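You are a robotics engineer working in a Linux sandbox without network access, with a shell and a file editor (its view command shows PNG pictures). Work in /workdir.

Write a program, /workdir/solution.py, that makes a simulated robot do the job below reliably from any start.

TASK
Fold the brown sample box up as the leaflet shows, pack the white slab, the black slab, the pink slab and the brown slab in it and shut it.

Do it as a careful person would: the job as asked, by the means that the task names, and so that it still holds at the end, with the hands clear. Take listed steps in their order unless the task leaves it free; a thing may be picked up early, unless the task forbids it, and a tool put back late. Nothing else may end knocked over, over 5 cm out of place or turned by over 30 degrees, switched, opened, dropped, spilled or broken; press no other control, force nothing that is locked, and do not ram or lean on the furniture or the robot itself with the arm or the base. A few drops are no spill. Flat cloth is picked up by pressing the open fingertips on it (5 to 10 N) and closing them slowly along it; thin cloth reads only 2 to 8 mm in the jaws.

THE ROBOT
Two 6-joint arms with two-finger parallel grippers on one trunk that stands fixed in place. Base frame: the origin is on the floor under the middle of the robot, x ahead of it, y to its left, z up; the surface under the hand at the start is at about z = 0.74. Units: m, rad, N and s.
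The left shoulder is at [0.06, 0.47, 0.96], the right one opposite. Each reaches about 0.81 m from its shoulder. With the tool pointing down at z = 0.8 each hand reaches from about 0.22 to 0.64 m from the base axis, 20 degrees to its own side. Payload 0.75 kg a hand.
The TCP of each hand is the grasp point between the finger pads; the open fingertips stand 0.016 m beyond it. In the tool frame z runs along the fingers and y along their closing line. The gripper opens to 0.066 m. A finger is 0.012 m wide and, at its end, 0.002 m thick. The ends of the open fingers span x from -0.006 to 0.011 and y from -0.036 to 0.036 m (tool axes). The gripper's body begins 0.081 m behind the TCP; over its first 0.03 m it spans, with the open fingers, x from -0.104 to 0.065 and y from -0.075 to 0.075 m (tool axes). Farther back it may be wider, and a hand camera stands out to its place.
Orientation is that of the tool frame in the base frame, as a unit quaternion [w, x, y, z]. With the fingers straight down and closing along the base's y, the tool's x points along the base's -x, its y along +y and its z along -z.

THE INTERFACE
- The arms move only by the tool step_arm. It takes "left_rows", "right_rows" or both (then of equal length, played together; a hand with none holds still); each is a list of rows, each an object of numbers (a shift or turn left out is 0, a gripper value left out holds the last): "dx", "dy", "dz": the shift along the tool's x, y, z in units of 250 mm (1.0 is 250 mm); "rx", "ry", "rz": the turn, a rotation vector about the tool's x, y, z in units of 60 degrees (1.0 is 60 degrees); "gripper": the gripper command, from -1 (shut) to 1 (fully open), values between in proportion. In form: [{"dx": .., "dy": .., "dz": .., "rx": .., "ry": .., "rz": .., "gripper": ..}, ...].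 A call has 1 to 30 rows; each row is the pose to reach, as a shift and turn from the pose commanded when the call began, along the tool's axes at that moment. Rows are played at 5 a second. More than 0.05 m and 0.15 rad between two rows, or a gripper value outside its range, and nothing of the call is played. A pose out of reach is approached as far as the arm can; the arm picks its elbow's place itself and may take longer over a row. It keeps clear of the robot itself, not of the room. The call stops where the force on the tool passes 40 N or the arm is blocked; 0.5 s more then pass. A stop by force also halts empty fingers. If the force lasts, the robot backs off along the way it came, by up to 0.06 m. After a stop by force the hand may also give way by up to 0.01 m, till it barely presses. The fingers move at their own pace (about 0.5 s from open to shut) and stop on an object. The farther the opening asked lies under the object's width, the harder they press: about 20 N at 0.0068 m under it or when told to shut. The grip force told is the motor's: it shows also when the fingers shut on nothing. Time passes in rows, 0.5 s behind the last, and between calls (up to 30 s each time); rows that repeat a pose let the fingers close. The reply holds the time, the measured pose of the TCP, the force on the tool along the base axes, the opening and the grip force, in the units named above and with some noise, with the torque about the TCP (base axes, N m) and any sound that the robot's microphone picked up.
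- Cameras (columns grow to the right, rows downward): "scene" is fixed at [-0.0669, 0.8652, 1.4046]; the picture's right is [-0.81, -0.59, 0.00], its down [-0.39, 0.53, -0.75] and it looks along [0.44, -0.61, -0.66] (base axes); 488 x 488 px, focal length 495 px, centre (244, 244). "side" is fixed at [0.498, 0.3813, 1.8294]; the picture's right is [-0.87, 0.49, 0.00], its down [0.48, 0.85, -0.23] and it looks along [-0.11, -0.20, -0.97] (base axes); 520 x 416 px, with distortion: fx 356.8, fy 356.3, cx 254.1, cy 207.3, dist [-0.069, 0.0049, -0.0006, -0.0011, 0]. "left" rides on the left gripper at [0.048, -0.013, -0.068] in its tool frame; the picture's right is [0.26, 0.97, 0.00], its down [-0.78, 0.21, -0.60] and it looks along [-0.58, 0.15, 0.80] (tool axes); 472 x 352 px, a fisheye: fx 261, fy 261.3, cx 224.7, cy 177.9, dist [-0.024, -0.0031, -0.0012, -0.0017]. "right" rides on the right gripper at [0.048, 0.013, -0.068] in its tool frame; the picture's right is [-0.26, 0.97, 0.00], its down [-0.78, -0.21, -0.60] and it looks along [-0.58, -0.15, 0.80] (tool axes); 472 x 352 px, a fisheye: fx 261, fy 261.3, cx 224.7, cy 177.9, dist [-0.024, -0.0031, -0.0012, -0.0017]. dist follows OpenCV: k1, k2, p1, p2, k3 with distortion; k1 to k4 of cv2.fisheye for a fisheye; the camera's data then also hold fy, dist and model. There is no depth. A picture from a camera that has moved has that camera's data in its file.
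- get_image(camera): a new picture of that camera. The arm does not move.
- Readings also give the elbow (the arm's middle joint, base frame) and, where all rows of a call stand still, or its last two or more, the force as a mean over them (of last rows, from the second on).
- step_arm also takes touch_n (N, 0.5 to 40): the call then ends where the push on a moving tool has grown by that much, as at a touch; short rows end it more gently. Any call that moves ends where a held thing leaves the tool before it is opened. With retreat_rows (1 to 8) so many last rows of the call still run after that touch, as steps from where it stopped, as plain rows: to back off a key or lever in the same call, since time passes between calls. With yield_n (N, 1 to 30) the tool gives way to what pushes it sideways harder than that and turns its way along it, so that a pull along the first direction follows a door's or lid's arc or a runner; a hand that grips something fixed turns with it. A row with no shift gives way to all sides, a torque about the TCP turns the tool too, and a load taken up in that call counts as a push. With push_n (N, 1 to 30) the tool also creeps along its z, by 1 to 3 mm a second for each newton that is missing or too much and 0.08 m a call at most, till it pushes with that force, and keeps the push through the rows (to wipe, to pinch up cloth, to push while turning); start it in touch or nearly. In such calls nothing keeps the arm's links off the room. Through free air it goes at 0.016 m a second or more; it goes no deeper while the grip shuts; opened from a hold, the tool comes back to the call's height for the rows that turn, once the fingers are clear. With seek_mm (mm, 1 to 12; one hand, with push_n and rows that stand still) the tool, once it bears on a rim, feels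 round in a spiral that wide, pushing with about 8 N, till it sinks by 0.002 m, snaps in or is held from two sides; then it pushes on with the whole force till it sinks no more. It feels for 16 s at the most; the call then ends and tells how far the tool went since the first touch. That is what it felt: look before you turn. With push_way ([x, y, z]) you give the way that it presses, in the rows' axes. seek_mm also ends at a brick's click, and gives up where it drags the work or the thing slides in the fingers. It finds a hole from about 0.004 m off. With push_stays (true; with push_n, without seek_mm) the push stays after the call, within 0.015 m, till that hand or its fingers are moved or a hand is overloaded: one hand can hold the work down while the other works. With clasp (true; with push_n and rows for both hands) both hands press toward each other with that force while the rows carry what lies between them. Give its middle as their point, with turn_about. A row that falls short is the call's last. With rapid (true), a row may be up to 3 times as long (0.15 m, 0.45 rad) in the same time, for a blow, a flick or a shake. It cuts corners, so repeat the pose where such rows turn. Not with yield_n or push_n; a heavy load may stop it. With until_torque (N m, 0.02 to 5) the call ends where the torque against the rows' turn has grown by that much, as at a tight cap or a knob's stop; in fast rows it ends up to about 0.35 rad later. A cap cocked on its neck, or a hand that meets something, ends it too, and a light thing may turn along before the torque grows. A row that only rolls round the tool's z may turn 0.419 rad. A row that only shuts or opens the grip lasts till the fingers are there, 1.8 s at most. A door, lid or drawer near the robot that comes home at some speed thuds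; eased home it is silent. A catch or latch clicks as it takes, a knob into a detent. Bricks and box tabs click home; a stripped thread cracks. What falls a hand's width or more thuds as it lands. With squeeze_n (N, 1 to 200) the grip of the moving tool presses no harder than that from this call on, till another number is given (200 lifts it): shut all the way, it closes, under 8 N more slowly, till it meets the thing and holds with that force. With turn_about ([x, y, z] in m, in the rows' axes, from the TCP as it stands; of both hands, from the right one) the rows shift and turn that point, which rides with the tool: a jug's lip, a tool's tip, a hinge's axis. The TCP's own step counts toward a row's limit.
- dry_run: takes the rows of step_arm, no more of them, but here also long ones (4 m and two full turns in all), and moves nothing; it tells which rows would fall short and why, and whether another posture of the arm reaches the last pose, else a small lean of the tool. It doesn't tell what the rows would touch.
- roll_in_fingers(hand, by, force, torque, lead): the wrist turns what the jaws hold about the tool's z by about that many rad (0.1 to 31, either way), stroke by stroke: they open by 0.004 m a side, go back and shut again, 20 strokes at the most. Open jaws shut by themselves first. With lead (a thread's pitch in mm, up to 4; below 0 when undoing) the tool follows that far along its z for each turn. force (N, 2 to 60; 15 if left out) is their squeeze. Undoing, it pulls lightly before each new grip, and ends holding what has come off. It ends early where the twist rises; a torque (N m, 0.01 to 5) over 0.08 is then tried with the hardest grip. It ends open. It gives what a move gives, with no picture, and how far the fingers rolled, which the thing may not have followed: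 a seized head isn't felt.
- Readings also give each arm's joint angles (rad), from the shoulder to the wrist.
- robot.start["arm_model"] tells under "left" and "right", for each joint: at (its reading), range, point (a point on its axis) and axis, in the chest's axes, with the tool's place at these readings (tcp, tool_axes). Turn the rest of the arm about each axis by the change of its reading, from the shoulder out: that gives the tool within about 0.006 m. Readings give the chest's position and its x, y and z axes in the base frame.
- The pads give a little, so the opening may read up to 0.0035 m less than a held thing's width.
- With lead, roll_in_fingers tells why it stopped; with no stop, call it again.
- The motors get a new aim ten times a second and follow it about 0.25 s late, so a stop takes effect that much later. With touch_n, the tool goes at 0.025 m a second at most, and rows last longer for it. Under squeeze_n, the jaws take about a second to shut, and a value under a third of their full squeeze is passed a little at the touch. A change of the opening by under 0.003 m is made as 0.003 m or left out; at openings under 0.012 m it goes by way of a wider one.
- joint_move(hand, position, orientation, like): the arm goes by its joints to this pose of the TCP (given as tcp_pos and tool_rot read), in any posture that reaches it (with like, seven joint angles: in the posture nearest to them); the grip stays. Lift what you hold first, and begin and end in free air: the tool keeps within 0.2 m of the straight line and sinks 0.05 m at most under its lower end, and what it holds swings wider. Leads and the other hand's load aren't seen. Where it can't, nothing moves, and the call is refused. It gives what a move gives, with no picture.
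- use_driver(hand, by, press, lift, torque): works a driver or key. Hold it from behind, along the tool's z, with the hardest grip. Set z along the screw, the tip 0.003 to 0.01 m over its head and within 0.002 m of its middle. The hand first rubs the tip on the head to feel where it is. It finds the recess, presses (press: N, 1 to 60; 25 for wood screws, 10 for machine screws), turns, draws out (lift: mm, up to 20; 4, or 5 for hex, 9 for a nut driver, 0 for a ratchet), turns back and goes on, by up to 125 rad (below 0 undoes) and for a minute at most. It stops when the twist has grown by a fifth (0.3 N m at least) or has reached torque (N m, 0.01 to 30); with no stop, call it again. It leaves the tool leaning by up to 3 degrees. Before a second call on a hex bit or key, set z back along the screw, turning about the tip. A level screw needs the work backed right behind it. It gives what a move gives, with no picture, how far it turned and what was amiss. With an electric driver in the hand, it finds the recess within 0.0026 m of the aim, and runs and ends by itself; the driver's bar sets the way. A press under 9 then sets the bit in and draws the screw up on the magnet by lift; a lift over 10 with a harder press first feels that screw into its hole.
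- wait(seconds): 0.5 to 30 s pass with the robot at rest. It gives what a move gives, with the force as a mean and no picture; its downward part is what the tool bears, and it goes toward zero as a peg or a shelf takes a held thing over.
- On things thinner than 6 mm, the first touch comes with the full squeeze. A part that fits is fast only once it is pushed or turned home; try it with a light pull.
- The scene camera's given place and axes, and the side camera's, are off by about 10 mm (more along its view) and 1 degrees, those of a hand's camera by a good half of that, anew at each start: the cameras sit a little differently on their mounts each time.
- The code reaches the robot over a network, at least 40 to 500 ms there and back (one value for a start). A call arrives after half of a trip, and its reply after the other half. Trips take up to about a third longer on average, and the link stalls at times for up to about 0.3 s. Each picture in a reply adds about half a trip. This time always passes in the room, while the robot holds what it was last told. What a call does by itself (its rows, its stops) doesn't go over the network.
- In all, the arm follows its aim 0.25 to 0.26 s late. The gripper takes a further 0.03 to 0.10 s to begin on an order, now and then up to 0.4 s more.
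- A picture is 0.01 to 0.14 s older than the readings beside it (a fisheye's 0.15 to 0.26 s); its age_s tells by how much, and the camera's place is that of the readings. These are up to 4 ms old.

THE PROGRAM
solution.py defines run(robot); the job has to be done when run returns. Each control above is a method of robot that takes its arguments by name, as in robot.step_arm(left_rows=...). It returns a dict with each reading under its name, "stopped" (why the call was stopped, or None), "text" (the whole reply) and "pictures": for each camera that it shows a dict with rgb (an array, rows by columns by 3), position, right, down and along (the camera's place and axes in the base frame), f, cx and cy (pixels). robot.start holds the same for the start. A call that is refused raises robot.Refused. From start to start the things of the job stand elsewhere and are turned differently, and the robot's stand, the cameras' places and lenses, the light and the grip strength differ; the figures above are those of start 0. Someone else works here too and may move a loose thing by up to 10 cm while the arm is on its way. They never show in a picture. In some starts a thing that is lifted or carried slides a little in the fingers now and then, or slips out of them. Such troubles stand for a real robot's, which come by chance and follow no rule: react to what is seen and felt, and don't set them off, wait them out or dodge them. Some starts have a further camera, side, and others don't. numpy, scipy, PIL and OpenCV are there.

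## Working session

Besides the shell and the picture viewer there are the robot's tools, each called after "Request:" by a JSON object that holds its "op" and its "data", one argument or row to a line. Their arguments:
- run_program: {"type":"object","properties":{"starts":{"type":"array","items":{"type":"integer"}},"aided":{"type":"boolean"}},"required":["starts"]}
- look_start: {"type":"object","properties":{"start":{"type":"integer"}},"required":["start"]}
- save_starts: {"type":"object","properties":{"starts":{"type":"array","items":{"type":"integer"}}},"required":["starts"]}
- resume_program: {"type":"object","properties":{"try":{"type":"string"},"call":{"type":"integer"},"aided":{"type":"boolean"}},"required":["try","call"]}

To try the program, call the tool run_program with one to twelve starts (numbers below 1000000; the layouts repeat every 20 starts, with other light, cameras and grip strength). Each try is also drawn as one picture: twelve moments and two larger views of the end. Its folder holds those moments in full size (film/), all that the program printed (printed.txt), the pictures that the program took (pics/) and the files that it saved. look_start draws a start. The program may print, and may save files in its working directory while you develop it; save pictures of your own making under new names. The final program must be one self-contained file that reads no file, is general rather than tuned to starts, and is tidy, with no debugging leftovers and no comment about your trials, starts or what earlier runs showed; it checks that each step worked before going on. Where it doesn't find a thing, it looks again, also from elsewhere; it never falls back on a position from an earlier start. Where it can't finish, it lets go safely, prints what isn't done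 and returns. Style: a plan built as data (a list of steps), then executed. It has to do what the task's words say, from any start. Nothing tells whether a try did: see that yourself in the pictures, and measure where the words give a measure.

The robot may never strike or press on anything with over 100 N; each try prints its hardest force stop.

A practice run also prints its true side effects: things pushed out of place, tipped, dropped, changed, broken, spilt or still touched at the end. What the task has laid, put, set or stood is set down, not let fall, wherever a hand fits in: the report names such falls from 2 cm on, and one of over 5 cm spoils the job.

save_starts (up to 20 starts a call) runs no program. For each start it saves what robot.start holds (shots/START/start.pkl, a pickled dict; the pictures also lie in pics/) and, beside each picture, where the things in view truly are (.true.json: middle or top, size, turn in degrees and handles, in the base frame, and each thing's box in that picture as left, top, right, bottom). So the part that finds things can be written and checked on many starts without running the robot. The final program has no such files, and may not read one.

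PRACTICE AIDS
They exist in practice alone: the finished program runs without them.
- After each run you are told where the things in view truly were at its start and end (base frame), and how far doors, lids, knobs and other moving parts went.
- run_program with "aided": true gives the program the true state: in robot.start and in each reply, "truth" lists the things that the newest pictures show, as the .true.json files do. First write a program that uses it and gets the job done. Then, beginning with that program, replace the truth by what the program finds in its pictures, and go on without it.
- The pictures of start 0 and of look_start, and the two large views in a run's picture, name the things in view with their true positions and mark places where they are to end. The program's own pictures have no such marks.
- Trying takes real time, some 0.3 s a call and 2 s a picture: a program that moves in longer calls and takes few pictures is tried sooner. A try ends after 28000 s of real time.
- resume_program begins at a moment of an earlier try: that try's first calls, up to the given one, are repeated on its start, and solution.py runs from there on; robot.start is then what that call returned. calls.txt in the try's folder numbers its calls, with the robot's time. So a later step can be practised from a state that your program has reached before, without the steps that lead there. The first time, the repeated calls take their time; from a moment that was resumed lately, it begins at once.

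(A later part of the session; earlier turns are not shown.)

```bash
cd /workdir/src; cat c_box.py; cat x_badshut.txt; awk 'length>120' [a-i]_*.py
```

```text
# ---------------------------------------------------------------- the blank

CARD = 0.003


def both(half):
    return half + [(-x, y) for x, y in half[::-1]]


def build_panels():
    """name: (parent, a point of its crease, the way out from the crease, outline), all in the flat blank."""
    panels = {
        "base": (None, (0, 0), (0, 1), both([(.0915, -.0965), (.0915, .0965)])),
        "front": ("base", (0, -.0965), (0, -1), both([(.0915, -.1476), (.0915, -.0965)])),
        "rim": ("front", (0, -.1476), (0, -1), both([(.088, -.1544), (.088, -.1476)])),
        "inner": ("rim", (0, -.1544), (0, -1), both([(.085, -.2035), (.0865, -.1544)])),
        "back": ("base", (0, .0965), (0, 1), both([(.088, .0965), (.088, .147)])),
        "lid": ("back", (0, .147), (0, 1), both([(.0868, .147), (.0868, .3295)])),
        "flap": ("lid", (0, .3295), (0, 1), both([(.082, .3295), (.070, .373)])),
    }
    for mark, s in (("+", 1), ("-", -1)):
        def mine(outline, t=1):
            return [(s * x, t * y) for x, y in outline][::s * t]
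        panels["side" + mark] = ("base", (s * .0915, 0), (s, 0),
                                 mine([(.0915, -.0933), (.1418, -.0933), (.1418, .0933), (.0915, .0933)]))
        for name, t in (("front ear", -1), ("back ear", 1)):
            panels[name + mark] = ("side" + mark, (s * .117, t * .0933), (0, t),
                                   mine([(.095, .0933), (.140, .0933), (.140, .135), (.130, .152), (.095, .152)], t))
        panels["wing" + mark] = ("lid", (s * .0868, .24), (s, 0),
                                 mine([(.0868, .153), (.106, .162), (.120, .178), (.130, .200), (.130, .3075),
                                       (.0868, .3245)]))
    return panels


PANELS = build_panels()
NAMES = list(PANELS)
CREASES = NAMES[1:]
# The creases that the tabs of the inner wall lock.
LOCKED = {"front": 90, "rim": 76, "inner": 103, "side+": 89, "side-": 89, "front ear+": 90, "front ear-": 90}
SHUT = {"back": 87, "lid": 94, "flap": 86, "back ear+": 88, "back ear-": 88}
# What the card springs back to where the tabs do not take, or the flap does not.
UNLOCKED = [{"front": 48, "rim": 43, "inner": 20}]
AJAR = [{"back": back, "lid": lid, "flap": flap}
        for back, lid, flap in ((48, 52, 22), (46, 48, 58), (40, 33, 56), (35, 17, 56), (33, 0, 60))]


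def fold(place, angles):
    """For each panel (R, t) that takes a point of the flat blank's middle plane to where it is now."""
    frames = {"base": (Rz(place[2]), np.array([place[0], place[1], TABLE + CARD / 2]))}
    for name in CREASES:
        parent, point, out, _ = PANELS[name]
        turn = Rx(angles[name] * out[1]) if out[1] else Ry(-angles[name] * out[0])
        R, t = frames[parent]
        frames[name] = (R @ turn, t + R @ (flat(point) - turn @ flat(point)))
    return frames


class Shape:
    """The box at a place (x, y, turn) with its creases at given angles. Its own Y points to the lid."""

    def __init__(self, place, angles):
        self.place, self.angles = np.array(place, float), dict(angles)
        self.frames = fold(place, {name: math.radians(angle) for name, angle in angles.items()})

    def changed(self, angles=(), place=None):
        return Shape(self.place if place is None else place, {**self.angles, **dict(angles)})

    def shifted(self, X, Y):
        return self.changed(place=[*self.point(X, Y)[:2], self.place[2]])

    def is_covered(self, least=160):
        return self.angles["back"] > 75 and self.angles["back"] + self.angles["lid"] > least

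    def may_give(self, name):
        """Whether a crease can shift by itself: it is not locked, and its panel does not lie flat on the table."""
        if name in LOCKED and self.angles["front"] > 80 or name == "base":
            return False
        return self.angles[name] > 5 or self.may_give(PANELS[name][0])

    def way(self, X, Y, Z=0.0):
        return Rz(self.place[2]) @ np.array([X, Y, Z], float)

    def point(self, X, Y, Z=0.0):
        return flat(self.place, TABLE) + self.way(X, Y, Z)

    def own(self, point):
        """A point's X and Y."""
        return (flat(point) - flat(self.place)) @ Rz(self.place[2])[:, :2]

    def on(self, name, spot):
        R, t = self.frames[name]
        return R @ flat(spot) + t

    def crease(self, name):
        """A point of the crease, and the axis that folds it further."""
        parent, point, out, _ = PANELS[name]
        return self.on(parent, point), self.frames[parent][0] @ np.cross(flat(out), EZ)


def edge_marks(spacing=0.007):
    """Points along all cuts and creases: place, direction, panel, and whether it is on a crease."""
    def on_crease(name, a, b):
        _, point, out, _ = PANELS[name]
        return all(abs(np.dot(np.subtract(c, point), out)) < 1e-4 for c in (a, b))

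    marks = []
    for index, (name, (parent, _, _, outline)) in enumerate(PANELS.items()):
        for a, b in zip(outline, outline[1:] + outline[:1]):
            if any(PANELS[child][0] == name and on_crease(child, a, b) for child in CREASES):
                continue
            count = int(math.dist(a, b) / spacing)
            for i in range(count):
                marks.append((flat(a) + (flat(b) - flat(a)) * (i + 0.5) / count, unit(flat(b) - flat(a)), index,
                              parent is not None and on_crease(name, a, b)))
    return [np.array(column) for column in zip(*marks)]


MARK, MARK_ALONG, MARK_PANEL, MARK_CREASE = edge_marks()


def carry(frames, points, directions=False):
    R, t = (np.array(part)[MARK_PANEL] for part in zip(*(frames[name] for name in NAMES)))
    return np.einsum("nij,nj->ni", R, points) + (0 if directions else t)


def first_hit(frames, eye, points):
    """How far along the way from the eye to each point (1 at the point) a panel comes first."""
    nearest = np.full(len(points), np.inf)
    for name, (R, t) in frames.items():
        start, way = (eye - t) @ R, (points - eye) @ R
        share = -start[2] / np.where(np.abs(way[:, 2]) < 1e-9, 1e-9, way[:, 2])
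        spot = start[:2] + way[:, :2] * share[:, None]
        corners = np.array(PANELS[name][3])
        side, off = np.roll(corners, -1, 0) - corners, spot[:, None] - corners
        inside = np.all(side[:, 0] * off[..., 1] - side[:, 1] * off[..., 0] >= 0, axis=1) & (share > 0)
        nearest = np.where(inside, np.minimum(nearest, share), nearest)
    return nearest


# ---------------------------------------------------------------- the slabs
# A slab's place is its middle (x, y, z), the turn of its short side, and its tilts about its short and long sides.

SLAB_SIZE, BOARD = np.array([0.050, 0.070, 0.020]), 0.749
# A slab's looks under less or more sheen (its tints against the table's, and its speckle); the weights of the
# first two tints that set it apart from what it lies on; and its bed in the box.
Slab = namedtuple("Slab", "looks apart bed")
SLABS = {"white": Slab([(-0.11, -0.22, 0.25, 0.03)], (4.8, -7.2), (0.036, 0.043)),
         "black": Slab([(-0.13, -0.27, -1.05, 0.018), (-0.11, -0.23, -0.75, 0.008)], (4.0, -6.0), (-0.036, 0.043)),
         "pink": Slab([(0.07, -0.18, -0.1, 0.03)], (3.2, -4.4), (0.036, -0.037)),
         "brown": Slab([(0.31, 0.22, -0.58, 0.012), (0.25, 0.11, -0.58, 0.01), (0.18, 0.0, -0.5, 0.006),
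                        (0.08, -0.12, -0.25, 0.004)], (5.0, -3.0), (-0.036, -0.037))}
LOOK_SPREAD, LEAST_LIKENESS = (0.06, 0.09, 0.3, 0.014), 0.2


def slab_marks():
    """Points along the twelve edges, and the normals of the two faces that meet at each."""
    marks = []
    for axis, s, t in product(range(3), (-1, 1), (-1, 1)):
        along, a, b = np.roll(np.eye(3), -axis, 0)
        count = round(SLAB_SIZE[axis] / 0.006)
        for share in (np.arange(count) + 1) / (count + 1) - 0.5:
            marks.append(((along * share + (s * a + t * b) / 2) * SLAB_SIZE, (s * a, t * b)))
    return [np.array(column) for column in zip(*marks)]


SLAB_MARK, SLAB_FACES = slab_marks()


def lying(spot, foot, heading=0.0):
    return np.r_[spot[:2], foot + SLAB_SIZE[2] / 2, heading, 0, 0]


def slab_axes(place):
    return Rz(place[3]) @ Rx(place[4]) @ Ry(place[5])


def on_slab(place, points):
    return points @ slab_axes(place).T + place[:3]


def foot_of(place):
    return place[2] - np.abs(slab_axes(place)[2]) @ SLAB_SIZE / 2


def is_level(place):
    return abs(slab_axes(place)[2, 2]) > 0.98
FROM='shut'; TRIES=3
_shut, _do = shut_lid, Job.move_lid
BAD=[]
def shut_lid(box, s, place):
    if not BAD: return _shut(box, s, place)
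    if MODE=='A': return _shut(box.shifted(0, 0.012), s, place)
    moves, after = _shut(box, s, place)
    if MODE=='B': return moves[:3]+[Move([raised(moves[2].path[-1], 0.16)], step=0.01)], after
    if MODE=='C': return moves[:3]+[Move([m._replace(gap=OPEN) for m in mv.path], step=0.004) for mv in moves[-3:]], after
def _once(self, step, leave, script):
    if step.title=='shut the lid' and self.tries[step.title]==1: BAD.append(1)
    try: _do(self, step, leave, script)
    finally: BAD.clear()
Job.move_lid=_once
```

```bash
cd /workdir/src; cat f_scripts.py
```

```text
# ---------------------------------------------------------------- scripts: the moves of each step
# A script takes the box as it stands, s (1 or -1: which way round the tool is), and the place to leave the box at.
# It returns its moves and the box as it should be afterwards.

CARD_HELD, EAR_HELD, WALL_HELD, SLAB_HELD = (0.0008, 0.006), (0.035, 0.05), (0.005, 0.016), (0.044, 0.054)
SIDE_PLACE = {-1: (0.422, 0.33, 0.0), 1: (0.37, 0.33, 0.0)}
EAR_PLACE = {-1: (0.43, 0.34, 0.0), 1: (0.37, 0.33, 0.0)}
FRONT_PLACE = (0.36, 0.35, -0.05)
LID_PLACE = {-1: (0.425, 0.23, -0.02), 1: (0.385, 0.23, 0.0)}
PACK_PLACE = (0.375, 0.25, 0.0)
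RELAY = lying((0.312, 0.08), TABLE)


def named(panel, sx):
    return panel + ("+" if sx > 0 else "-")


def sprung(angle):
    """What is left of a fold when the card has sprung back."""
    return 0.55 * (angle - 11)


def tool(z, y):
    return np.array([np.cross(y, z), y, z]).T


def at(tip, R, gap, finger=0, press=0.0):
    """The pose that puts the tip of a finger (1 or -1), or the middle between the tips (0), at a point."""
    return Pose(tip - R @ np.array([TIP_X, finger * gap / 2, TIP]), R, gap, press)


def before(pose, distance):
    return pose._replace(p=pose.p - pose.R[:, 2] * distance, press=0.0)


def raised(pose, height):
    return pose._replace(p=pose.p + EZ * height)


def arc(pose, crease, start, end, press=0.0):
    point, axis = crease
    turns = [turn(axis, a) for a in np.linspace(start, end, math.ceil(abs(end - start) / 5 + 1e-6) + 1)[1:]]
    return [Pose(point + M @ (pose.p - point), M @ pose.R, pose.gap, press) for M in turns]


def on_panel(box, s, name, spot, way):
    """The shut jaws on a panel's faces; the tips' spot and the fingers' way are given in the flat blank."""
    R = box.frames[name][0]
    return at(box.on(name, spot), tool(R @ unit(flat(way)), s * R[:, 2]), 0.0)


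def pinch(pose, gap, distance, holds=CARD_HELD):
    opened = pose._replace(gap=gap)
    return [Move([before(opened, distance), opened], step=0.01, exact=True), Move([pose] * 3, holds=holds)]


def held(path, holds=CARD_HELD):
    return Move(path, holds=holds)


def carried(pose, box, place):
    M = Rz(place[2] - box.place[2])
    return pose._replace(p=flat(place) + M @ (pose.p - flat(box.place)), R=M @ pose.R, press=0.0)


def release(pose, gap, distance):
    opened = pose._replace(gap=gap, press=0.0)
    return Move([opened, opened, before(opened, distance)])


def leave_at(place, box, moves, gap, distance=0.04):
    """The moves, then the box slid to its place and let go."""
    there = carried(moves[-1].path[-1], box, place)
    return moves + [Move([there], step=0.012, turn=0.05, holds=moves[-1].holds), release(there, gap, distance)]


def drag_blank(box, s, place):
    """Slides the blank along under the open fingertips. They slip a little and cannot turn it, so it goes to where
    its far side is in reach as it is turned."""
    place = np.array([0.35 + 0.065 * box.place[2], 0.29, box.place[2]])
    pose = at(box.point(0, 0.05, CARD), tool(-EZ, s * box.way(0, 1)), OPEN)
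    there = carried(pose, box, place + 0.15 * (place - box.place))
    return [Move([before(pose, 0.03), pose, pose._replace(press=11)], step=0.006),
            Move([there._replace(press=11)], step=0.008),
            Move([there, before(there, 0.03)])], box.changed(place=place)


def drag_by_side(box, s, place, sx):
    grip = on_panel(box, s, named("side", sx), (sx * 0.122, 0), (-sx, 0))
    return leave_at(place, box, pinch(grip, 0.025, 0.04), 0.02), box.changed(place=place)


def lift_side(box, s, place, sx, deeper=0.0):
    """The jaws take a back ear by its edges, one fingertip in the slit beside it, and roll the side up. The ear's
    outer edge, lying against the outer fingertip, is what brings the inner one to the slit. The card is only ever
    slid toward the robot: the other way the fingertips would dig in."""
    side, end, gap = named("side", sx), 0.109 if sx > 0 else 0.127, 0.046
    slid = box.shifted(sx * (end - 0.1175), 0)

    def astride(X, gap, lean, height, press):
        R = turn(box.way(0, sx), lean) @ tool(-EZ, s * box.way(sx, 0))
        return at(box.point(sx * X, 0.122, height), R, gap, 0, press)

    if sx > 0:
        above, seat = astride(0.124, gap, 6, 0.003, 0), astride(end, gap, 0.3, -0.002 - deeper, 5)
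        seeking = [Move([astride(0.124, gap, 6, 0.0025, 3), astride(0.111, gap, 6, 0.002 - deeper, 3)], step=0.003),
                   Move([astride(end, gap, 0.3, -deeper, 3), seat, seat], turn=0.02)]
    else:
        above, seat = astride(0.113, OPEN, 1.6, 0.002, 0), astride(end, gap, 0.3, -deeper, 4)
        seeking = [Move([astride(*X_gap, 1.6, 0.001 - deeper, 3.5)
                         for X_gap in np.linspace((0.113, OPEN), (end, gap), 7)]), Move([seat], turn=0.012)]
    roll = arc(astride(end, 0.0, 0.3, 0.0005, 0), slid.crease(side), 0, 52)
    roll = [raised(pose, 0.006 * (i + 1) / len(roll)) for i, pose in enumerate(roll)]
    loose = roll[-1]._replace(p=roll[-1].p + roll[-1].R[:, 1] * s * 0.003)
    return [Move([raised(above, 0.02), above], step=0.004), *seeking, held([seat._replace(gap=0.0)] * 2, EAR_HELD),
            held(roll, EAR_HELD), release(loose, 0.05, 0.04)], slid.changed({side: sprung(50)})


def scoop(box, s, name, width, slope, depth, lean=0, slack=0.006, holds=CARD_HELD):
    """The moves that close the jaws round a slanting panel's edge, so that it rises to the slope of the fingers."""
    hinge, axis = box.crease(name)
    out = box.frames[PANELS[name][0]][0] @ flat(PANELS[name][2])
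    up = turn(axis, slope) @ out
    under = np.cross(up, axis)
    R, now = turn(under, lean) @ tool(-up, s * under), min(box.angles[name], slope)
    deep = min(depth, ((hinge + turn(axis, now) @ out * width)[2] - TABLE - 0.004) / up[2])

    def closing(angle, slack=0.0):
        edge, slant = hinge + turn(axis, angle) @ out * width, math.radians(slope - angle)
        gap = min(OPEN, deep * abs(math.tan(slant)) + CARD / math.cos(slant) + 2 * slack)
        return at(edge - up * deep + under * (slack + CARD / 2 * math.cos(slant)), R, gap, s)

    start, path = closing(now, slack), [closing(angle) for angle in np.linspace(now, slope, 7)]
    return [Move([before(start, deep + 0.015), start], step=0.01, exact=True),
            Move(path + [path[-1]._replace(gap=0.0)] * 2, step=0.008, holds=holds)]


def raise_side(box, s, place, sx, lean):
    """Takes the lifted side by its very edge, and folds it so far that the jaws can get a deeper hold."""
    side, upright, edge_held = named("side", sx), 85, (CARD_HELD[0], 0.016)
    moves = scoop(box, s, side, 0.0503, upright, 0.016, lean, holds=edge_held)
    grip, crease = moves[-1].path[-1], box.crease(side)
    moves += [held(arc(grip, crease, 0, 115 - upright) + arc(grip, crease, 115 - upright, 68 - upright), edge_held)]
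    return moves + [release(moves[-1].path[-1], 0.036, 0.03)], box.changed({side: 45})


def fold_side(box, s, place, sx, lean):
    """Brings the box to its place and overfolds the side; it springs back a little less each time."""
    side, upright, moved = named("side", sx), 85, box.changed(place=SIDE_PLACE[sx])
    moves = scoop(box, s, side, 0.0503, upright, 0.023, lean)
    grip, crease = carried(moves[-1].path[-1], box, moved.place), moved.crease(side)
    cycle = arc(grip, crease, 78 - upright, 143 - upright, 3) + arc(grip, crease, 143 - upright, 78 - upright)
    moves += [Move([grip], step=0.012, turn=0.05, holds=CARD_HELD)] + [held(cycle)] * 4
    return leave_at(place, moved, moves, 0.03), box.changed({side: 78}, place)


def fold_ear(box, s, place, sx, sy):
    ear, most = named("back ear" if sy > 0 else "front ear", sx), 163
    grip, crease, now = on_panel(box, s, ear, (sx * 0.125, sy * 0.138), (-sx, 0)), box.crease(ear), box.angles[ear]
    moves = pinch(grip, 0.025, 0.03) + [held(arc(grip, crease, 0, most - now)),
                                        held(arc(grip, crease, most - now, sprung(most) + 6 - now))]
    return leave_at(place, box, moves, 0.02), box.changed({ear: sprung(most)}, place)


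def lift_front(box, s, place, sx):
    """Tips the box forward over the front crease by a front ear, so that the table lifts the front wall. Once the
    wall's spring holds the box against turning, the side and the ear are squared to make room for the wall."""
    side, ear, crease = named("side", sx), named("front ear", sx), box.crease("front")
    way = box.frames[ear][0].T @ -EZ

    def tipped(angle, press):
        square = np.interp(angle, (0, 14, 28, 42), (0, 0.12, 0.65, 1))
        shape = box.changed({name: box.angles[name] + square * (most - box.angles[name])
                             for name, most in ((side, 90), (ear, 92))})
        return arc(on_panel(shape, s, ear, (sx * 0.112, -0.116), way), crease, 0, -angle, press)[-1]

    moves = pinch(tipped(0, 0), 0.025, 0.04) + [held([tipped(angle, 5) for angle in range(0, 57, 4)]),
                                                held([tipped(angle, 4) for angle in range(52, -1, -4)])]
    return leave_at(place, box, moves, 0.02), box.changed({"front": sprung(53)}, place)


def raise_front(box, s, place):
    """Takes the lifted front wall from its free end and folds it up against the ears; not so far if the jaws cannot
    yet get well past the wall top's crease."""
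    slope, crease, most = 42, box.crease("front"), 104 if box.angles["front"] > 27 else 90
    moves = scoop(box, s, "front", 0.107, slope, 0.074)
    grip = moves[-1].path[-1]
    moves += [held(arc(grip, crease, 0, most - slope, 2)), held(arc(grip, crease, most - slope, 50 - slope))]
    return leave_at(place, box, moves, 0.02, 0.08), box.changed({"front": sprung(most - 10)}, place)


def on_inner_wall(box, s, angles, along, lean, gap, finger=0, press=0.0):
    """The tips, or one tip, `along` the inner wall with front wall, wall top and inner wall at these angles."""
    shape = box.changed(zip(("front", "rim", "inner"), angles))
    R = shape.frames["inner"][0]
    tip = shape.on("inner", (0, PANELS["inner"][1][1] - along)) - R[:, 2] * abs(finger) * CARD / 2
    return at(tip, turn(box.way(-1, 0), lean) @ tool(-EZ, s * box.way(0, -1)), gap, s * finger, press)


def curled(box, s, start, end, along):
    """The box all but hangs from the jaws: any weight on it would keep the front wall from rising."""
    return [raised(on_inner_wall(box, s, angles, along, sum(angles) - 90, 0.0), 0.003 * (angles[0] > 62))
            for angles in np.linspace(start, end, 9)[1:]]


def front_angles(box):
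    return [box.angles[name] for name in ("front", "rim", "inner")]


def fold_rim(box, s, place):
    """Grips across the inner wall's crease, so that only the wall top's crease can bend, and curls it over."""
    along, now = -0.0045, front_angles(box)
    grip = on_inner_wall(box, s, now, along, sum(now) - 90, 0.0)
    keys = [now, (88, 12, 0), (90, 71, 0), (50, 33, 2)]
    moves = pinch(grip, 0.02, 0.065) + [held(curled(box, s, a, b, along)) for a, b in zip(keys, keys[1:])]
    return moves + [release(moves[-1].path[-1], 0.02, 0.065)], box.changed({"front": 46, "rim": 31, "inner": 0})


def fold_inner_wall(box, s, place):
    """Curls the wall over the ears, which draws the box a little toward it, and changes from the outer finger to the
    inner one while holding the wall down. The front wall must not lean inward meanwhile: it would wedge the sides.
    The inner finger swings the inner wall down, and the jaws squeeze it against the front wall. Leaning one way
    lifts its tabs over the floor; leaning the other way pushes them into their slots."""
    now, near, far = front_angles(box), 0.025, 0.038
    drawn = box.shifted(0, -0.007)
    on_wall = partial(on_inner_wall, drawn, s)

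    def swung(angle, along, clear, press):
        gap = 0.0083 + along * math.cos(math.radians(angle)) + CARD / 2 * math.sin(math.radians(angle)) + clear
        return on_wall((89, 88, angle + 3), along, 0, gap, -1, press)

    def astride(height, lean, gap, press=0.0):
        R = turn(box.way(-1, 0), lean) @ tool(-EZ, s * box.way(0, -1))
        return at(drawn.point(0, -0.098, height), R, gap, s, press)

    def squeezing(*poses, unless=None):
        return Move([pose._replace(gap=0.0) for pose in poses], step=0.003, turn=0.04, unless=unless)

    def together(arm):
        return arm.gap < 0.0125

    return pinch(on_inner_wall(box, s, now, near, sum(now) - 90, 0.0), 0.024, 0.045) + [
        held(curled(box, s, now, (87, 65, 11), near)),
        Move([on_wall((88, 64, 13), near, 70, 0.014, 1, 4)] * 2),
        Move([on_wall((87, 79, 12), near, 35, 0.030, 1, 6), on_wall((87, 86, 13), near, -15, 0.036, 1, 8)],
             in_step=True),
        Move([on_wall((87, 86, 13), near, -15, 0.013, 1, 8)], step=0.0018, in_step=True),
        Move([on_wall((87, 86, 13), near, 7, 0.013, 1, 8), on_wall((87, 88, 14), far, 20, 0.013, -1, 7)]),
        Move([on_wall((87, 88, 14), far, 20, OPEN, -1, 7)], step=0.0018, in_step=True),
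        Move([on_wall((88, 88, 20), far, 0, OPEN, -1, 7)], step=0.003),
        Move([swung(26, far, 0.011, 6), swung(38, far, 0.006, 6)], step=0.003, in_step=True),
        Move([swung(50, 0.040, 0.003, 6), swung(60, 0.043, 0.002, 5)], step=0.003, in_step=True),
        squeezing(*[astride(0.015, 2, gap, 2) for gap in (0.028, 0.024, 0.022, 0.022)]),
        *[squeezing(astride(0.015, lean, 0.016, 2), unless=together) for lean in (-4, -9, 6, -9, 6, -9)],
        squeezing(astride(0.015, 0, 0.010, 5), astride(0.014, 10, 0.010, 10), astride(0.012, 18, 0.010, 12)),
        Move([astride(0.011, 15, 0.025, 6)] * 2, step=0.001),
        Move([astride(0.022, 9, 0.032)], step=0.004, in_step=True),
        release(astride(0.024, 9, 0.032), OPEN, 0.05),
    ], drawn.changed(LOCKED)


def press_rim(box, s, place):
    """Presses the wall top with both fingertips till the tabs click into their slots."""
    pose = at(box.point(0, -0.0925, 0.055), tool(-EZ, s * box.way(1, 0)), OPEN)
    return [Move([before(pose, 0.02), pose], step=0.01),
            Move([pose._replace(press=10)] * 2), Move([pose._replace(press=21)] * 2),
            Move([pose, before(pose, 0.03)])], box.changed({"rim": 90, "inner": 90})


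def raise_back(box, s, place):
    """Tips the box backward over the back crease by its front wall, with the crease just off the table."""
    grip, crease = at(box.point(0, -0.093, 0.018), tool(-EZ, s * box.way(0, -1)), 0.0), box.crease("back")
    tipping = [raised(pose, 0.004) for pose in arc(grip, crease, 0, -90)]
    stages = [tipping[:9], tipping[8:11], tipping[10:13], tipping[12:], tipping[::-1] + [grip]]
    moves = pinch(grip, 0.035, 0.05, WALL_HELD) + [held(stage + stage[-1:], WALL_HELD) for stage in stages]
    return leave_at(place, box, moves, 0.04, 0.05), box.changed({**LOCKED, "back": 23}, place)


def raise_wing(box, s, place, sx):
    wing = named("wing", sx)
    grip = on_panel(box, s, wing, (sx * 0.110, 0.290), (-sx * 0.05, -1))
    crease, now = box.crease(wing), box.angles[wing]
    moves = pinch(grip, 0.035, 0.04) + [held(arc(grip, crease, 0, 95 - now)),
                                        held(arc(grip, crease, 95 - now, 46 - now))]
    return moves + [release(moves[-1].path[-1], 0.025, 0.04)], box.changed({wing: 44})


def overfold(box, s, place, sx):
    """Lays the lid on the table and folds a wing as far as the jaws can. Then the jaws open and the hand rises
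    upright, while the outer fingertip presses the wing flat."""
    wing, depth = named("wing", sx), 0.014
    slope = max(78, box.angles[wing])

    def pose(lift, angle, hand, gap=0.0, press=0.0):
        shape = box.changed({"back": box.angles["back"] * lift, "lid": box.angles["lid"] * lift, wing: angle})
        R = shape.frames[wing][0]
        tip = shape.on(wing, (sx * (0.130 - depth), 0.24)) - R[:, 2] * bool(gap) * CARD / 2
        R = turn(shape.crease(wing)[1], hand - angle) @ tool(-sx * R[:, 0], -s * R[:, 2])
        return at(tip, R, gap, s * bool(gap), press)

    moves = scoop(box, s, wing, 0.0432, slope, depth, slack=0.011) + [
        held([pose(1 - k, angle, angle) for k, angle in np.linspace((0, slope), (1, 90), 7)[1:]]),
        held([pose(0, angle, angle, 0.0, 3) for angle in np.linspace(90, 145, 12)[1:]]),
        Move([pose(0, 158, 141, 0.012, 9)], step=0.004, in_step=True),
        Move([pose(0, 163, 115, 0.018, 9)], step=0.004, in_step=True),
        Move([pose(0, 170, 92, 0.028, 9)], step=0.004, in_step=True),
        Move([pose(0, 180, 92, 0.028, 10)] * 2, step=0.004),
        Move([pose(0, angle, 92, 0.028, press) for angle, press in ((165, 6), (145, 4), (125, 2), (105, 1))],
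             step=0.006),
        held([pose(0, 92, 92)] * 3),
        held([pose(k, 92, 92) for k in np.linspace(0, 1, 6)[1:]])]
    return leave_at(place, box, moves, 0.03), box.changed({wing: 91}, place)


def raise_flap(box, s, place):
    """Folds the flap only so far that it can be tucked in: its spring is what will keep the lid shut."""
    slope, most, crease = max(30, box.angles["flap"]), 120, box.crease("flap")
    moves = scoop(box, s, "flap", 0.0432, slope, 0.02, slack=0.012)
    grip = moves[-1].path[-1]
    moves += [held(arc(grip, crease, 0, most - slope)), held(arc(grip, crease, most - slope, sprung(most) + 6 - slope))]
    return leave_at(place, box, moves, 0.03), box.changed({"flap": sprung(most)}, place)


def lay_lid_back(box, s, place):
    """Takes a lid that has sprung open by its flap and lays it back, which folds the flap anew."""
    names = ("back", "lid", "flap")
    now, rest = [box.angles[name] for name in names], (14, 20, sprung(120))

    def grips(start, end):
        return [on_panel(box.changed(zip(names, angles)), s, "flap", (0, 0.353), (0, -1))
                for angles in np.linspace(start, end, 9)]

    keys = [now, (3, now[1], 110 - now[1]), (0, 8, 120), np.add(rest, (0, 0, 6))]
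    moves = pinch(grips(now, now)[0], 0.04, 0.04) + [held(grips(a, b)) for a, b in zip(keys, keys[1:])]
    return moves + [release(moves[-1].path[-1], 0.03, 0.04)], box.changed(zip(names, rest))


def press_lid(box, s, place):
    pose = at(box.point(0, -0.06, 0.056), tool(-EZ, s * box.way(1, 0)), OPEN)
    return [Move([before(pose, 0.06), pose], step=0.006), Move([pose._replace(press=10)] * 3),
            Move([pose, raised(pose, 0.02)], step=0.005), Move([raised(pose, 0.21)])], box.changed(SHUT)


def shut_lid(box, s, place):
    """The rear finger pushes the lid over. Then the fingertips pinch the flap's crease, so that the flap is tucked
    under without the box being shoved, and lead it in. The lid is pressed home."""
    side, (back, lid, flap) = box.way(1, 0), (box.angles[name] for name in ("back", "lid", "flap"))

    def pushing(back, lid, lean=0, gap=OPEN, press=0.0, behind=0.0, up=0.020):
        corner = box.changed({"back": back, "lid": lid}).crease("flap")[0]
        slope = np.clip(90, back + lid, back + lid + flap)
        tip = corner + turn(side, slope) @ box.way(0, -up, -CARD / 2 - behind)
        return at(tip, turn(side, lean + min(0, slope - 90)) @ tool(-EZ, s * box.way(0, 1)), gap, s, press)

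    def tucking(back, lid, flap, down, up=0.024):
        span = turn(side, back + lid) @ (box.way(0, up, CARD / 2) + turn(side, flap) @ box.way(0, down, -CARD / 2))
        lean = math.degrees(math.atan2(-span[2], span @ box.way(0, -1)))
        return pushing(back, lid, lean, np.linalg.norm(span), up=up)

    def gently(*poses):
        return Move(list(poses), step=0.003, turn=0.04, in_step=True)

    start, home = pushing(back, lid, behind=0.014), pushing(88, 92, 0, 0.05)
    return [Move([before(start, 0.07), start], step=0.015),
            Move([pushing(angle, lid) for angle in np.linspace(back, 88, 10)], step=0.015),
            Move([pushing(88, angle) for angle in np.linspace(lid, 72, 12)], step=0.015),
            Move([tucking(88, 72, flap - 15, 0.034, 0.020), tucking(86, 74, flap - 10, 0.036)], step=0.005),
            gently(tucking(86, 74, flap, 0.036), tucking(84, 76, 82, 0.034)),
            gently(tucking(83, 78, 108, 0.029, 0.022)),
            gently(tucking(83, 83, 108, 0.029, 0.022)),
            gently(tucking(84, 86, 102, 0.022, 0.022)),
            Move([pushing(88, 84, 20, 0.042), pushing(88, 86, 0, 0.05)], step=0.004, in_step=True),
            Move([home._replace(press=6), home._replace(press=10), home._replace(press=10)], step=0.004),
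            Move([home, raised(home, 0.02)], step=0.005),
            Move([raised(home, 0.21)._replace(gap=OPEN)])], box.changed(SHUT)


def across_slab(place, s, lean, roll):
    """The shut jaws across a slab's short side, leaning about its short and its long axis."""
    short, long, up = (slab_axes(place) * np.sign([1, *slab_axes(place)[2, [2, 2]]])).T
    R = turn(short, lean) @ turn(long, roll) @ tool(-up, s * short)
    return at(place[:3] + up * (0.001 + abs(roll) / 3000) + R[:, 2] * 0.005, R, 0.0)


def take_slab(place, clear, s, lean, roll):
    """Grips a slab and lifts its foot to the height `clear`."""
    grip = across_slab(place, s, lean, roll)
    lifted = raised(grip, max(0.005, clear - foot_of(place)))
    return pinch(grip, OPEN, 0.065, SLAB_HELD) + [Move([lifted], step=0.012, holds=SLAB_HELD)]


def set_slab(goal, clear, s, lean, roll):
    """Carries the slab over to the goal and lowers it bit by bit till it is borne."""
    def borne(arm):
        return arm.force[2] > 7

    down = across_slab(goal, s, lean, roll)
    return [Move([raised(down, clear - foot_of(goal))], step=0.02, holds=SLAB_HELD),
            Move([raised(down, 0.010)], step=0.008, holds=SLAB_HELD),
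            *[Move([raised(down, height)], unless=borne) for height in (0.006, 0.003, 0.0, -0.003)],
            release(raised(down, 0.005), 0.06, 0.065)]
```

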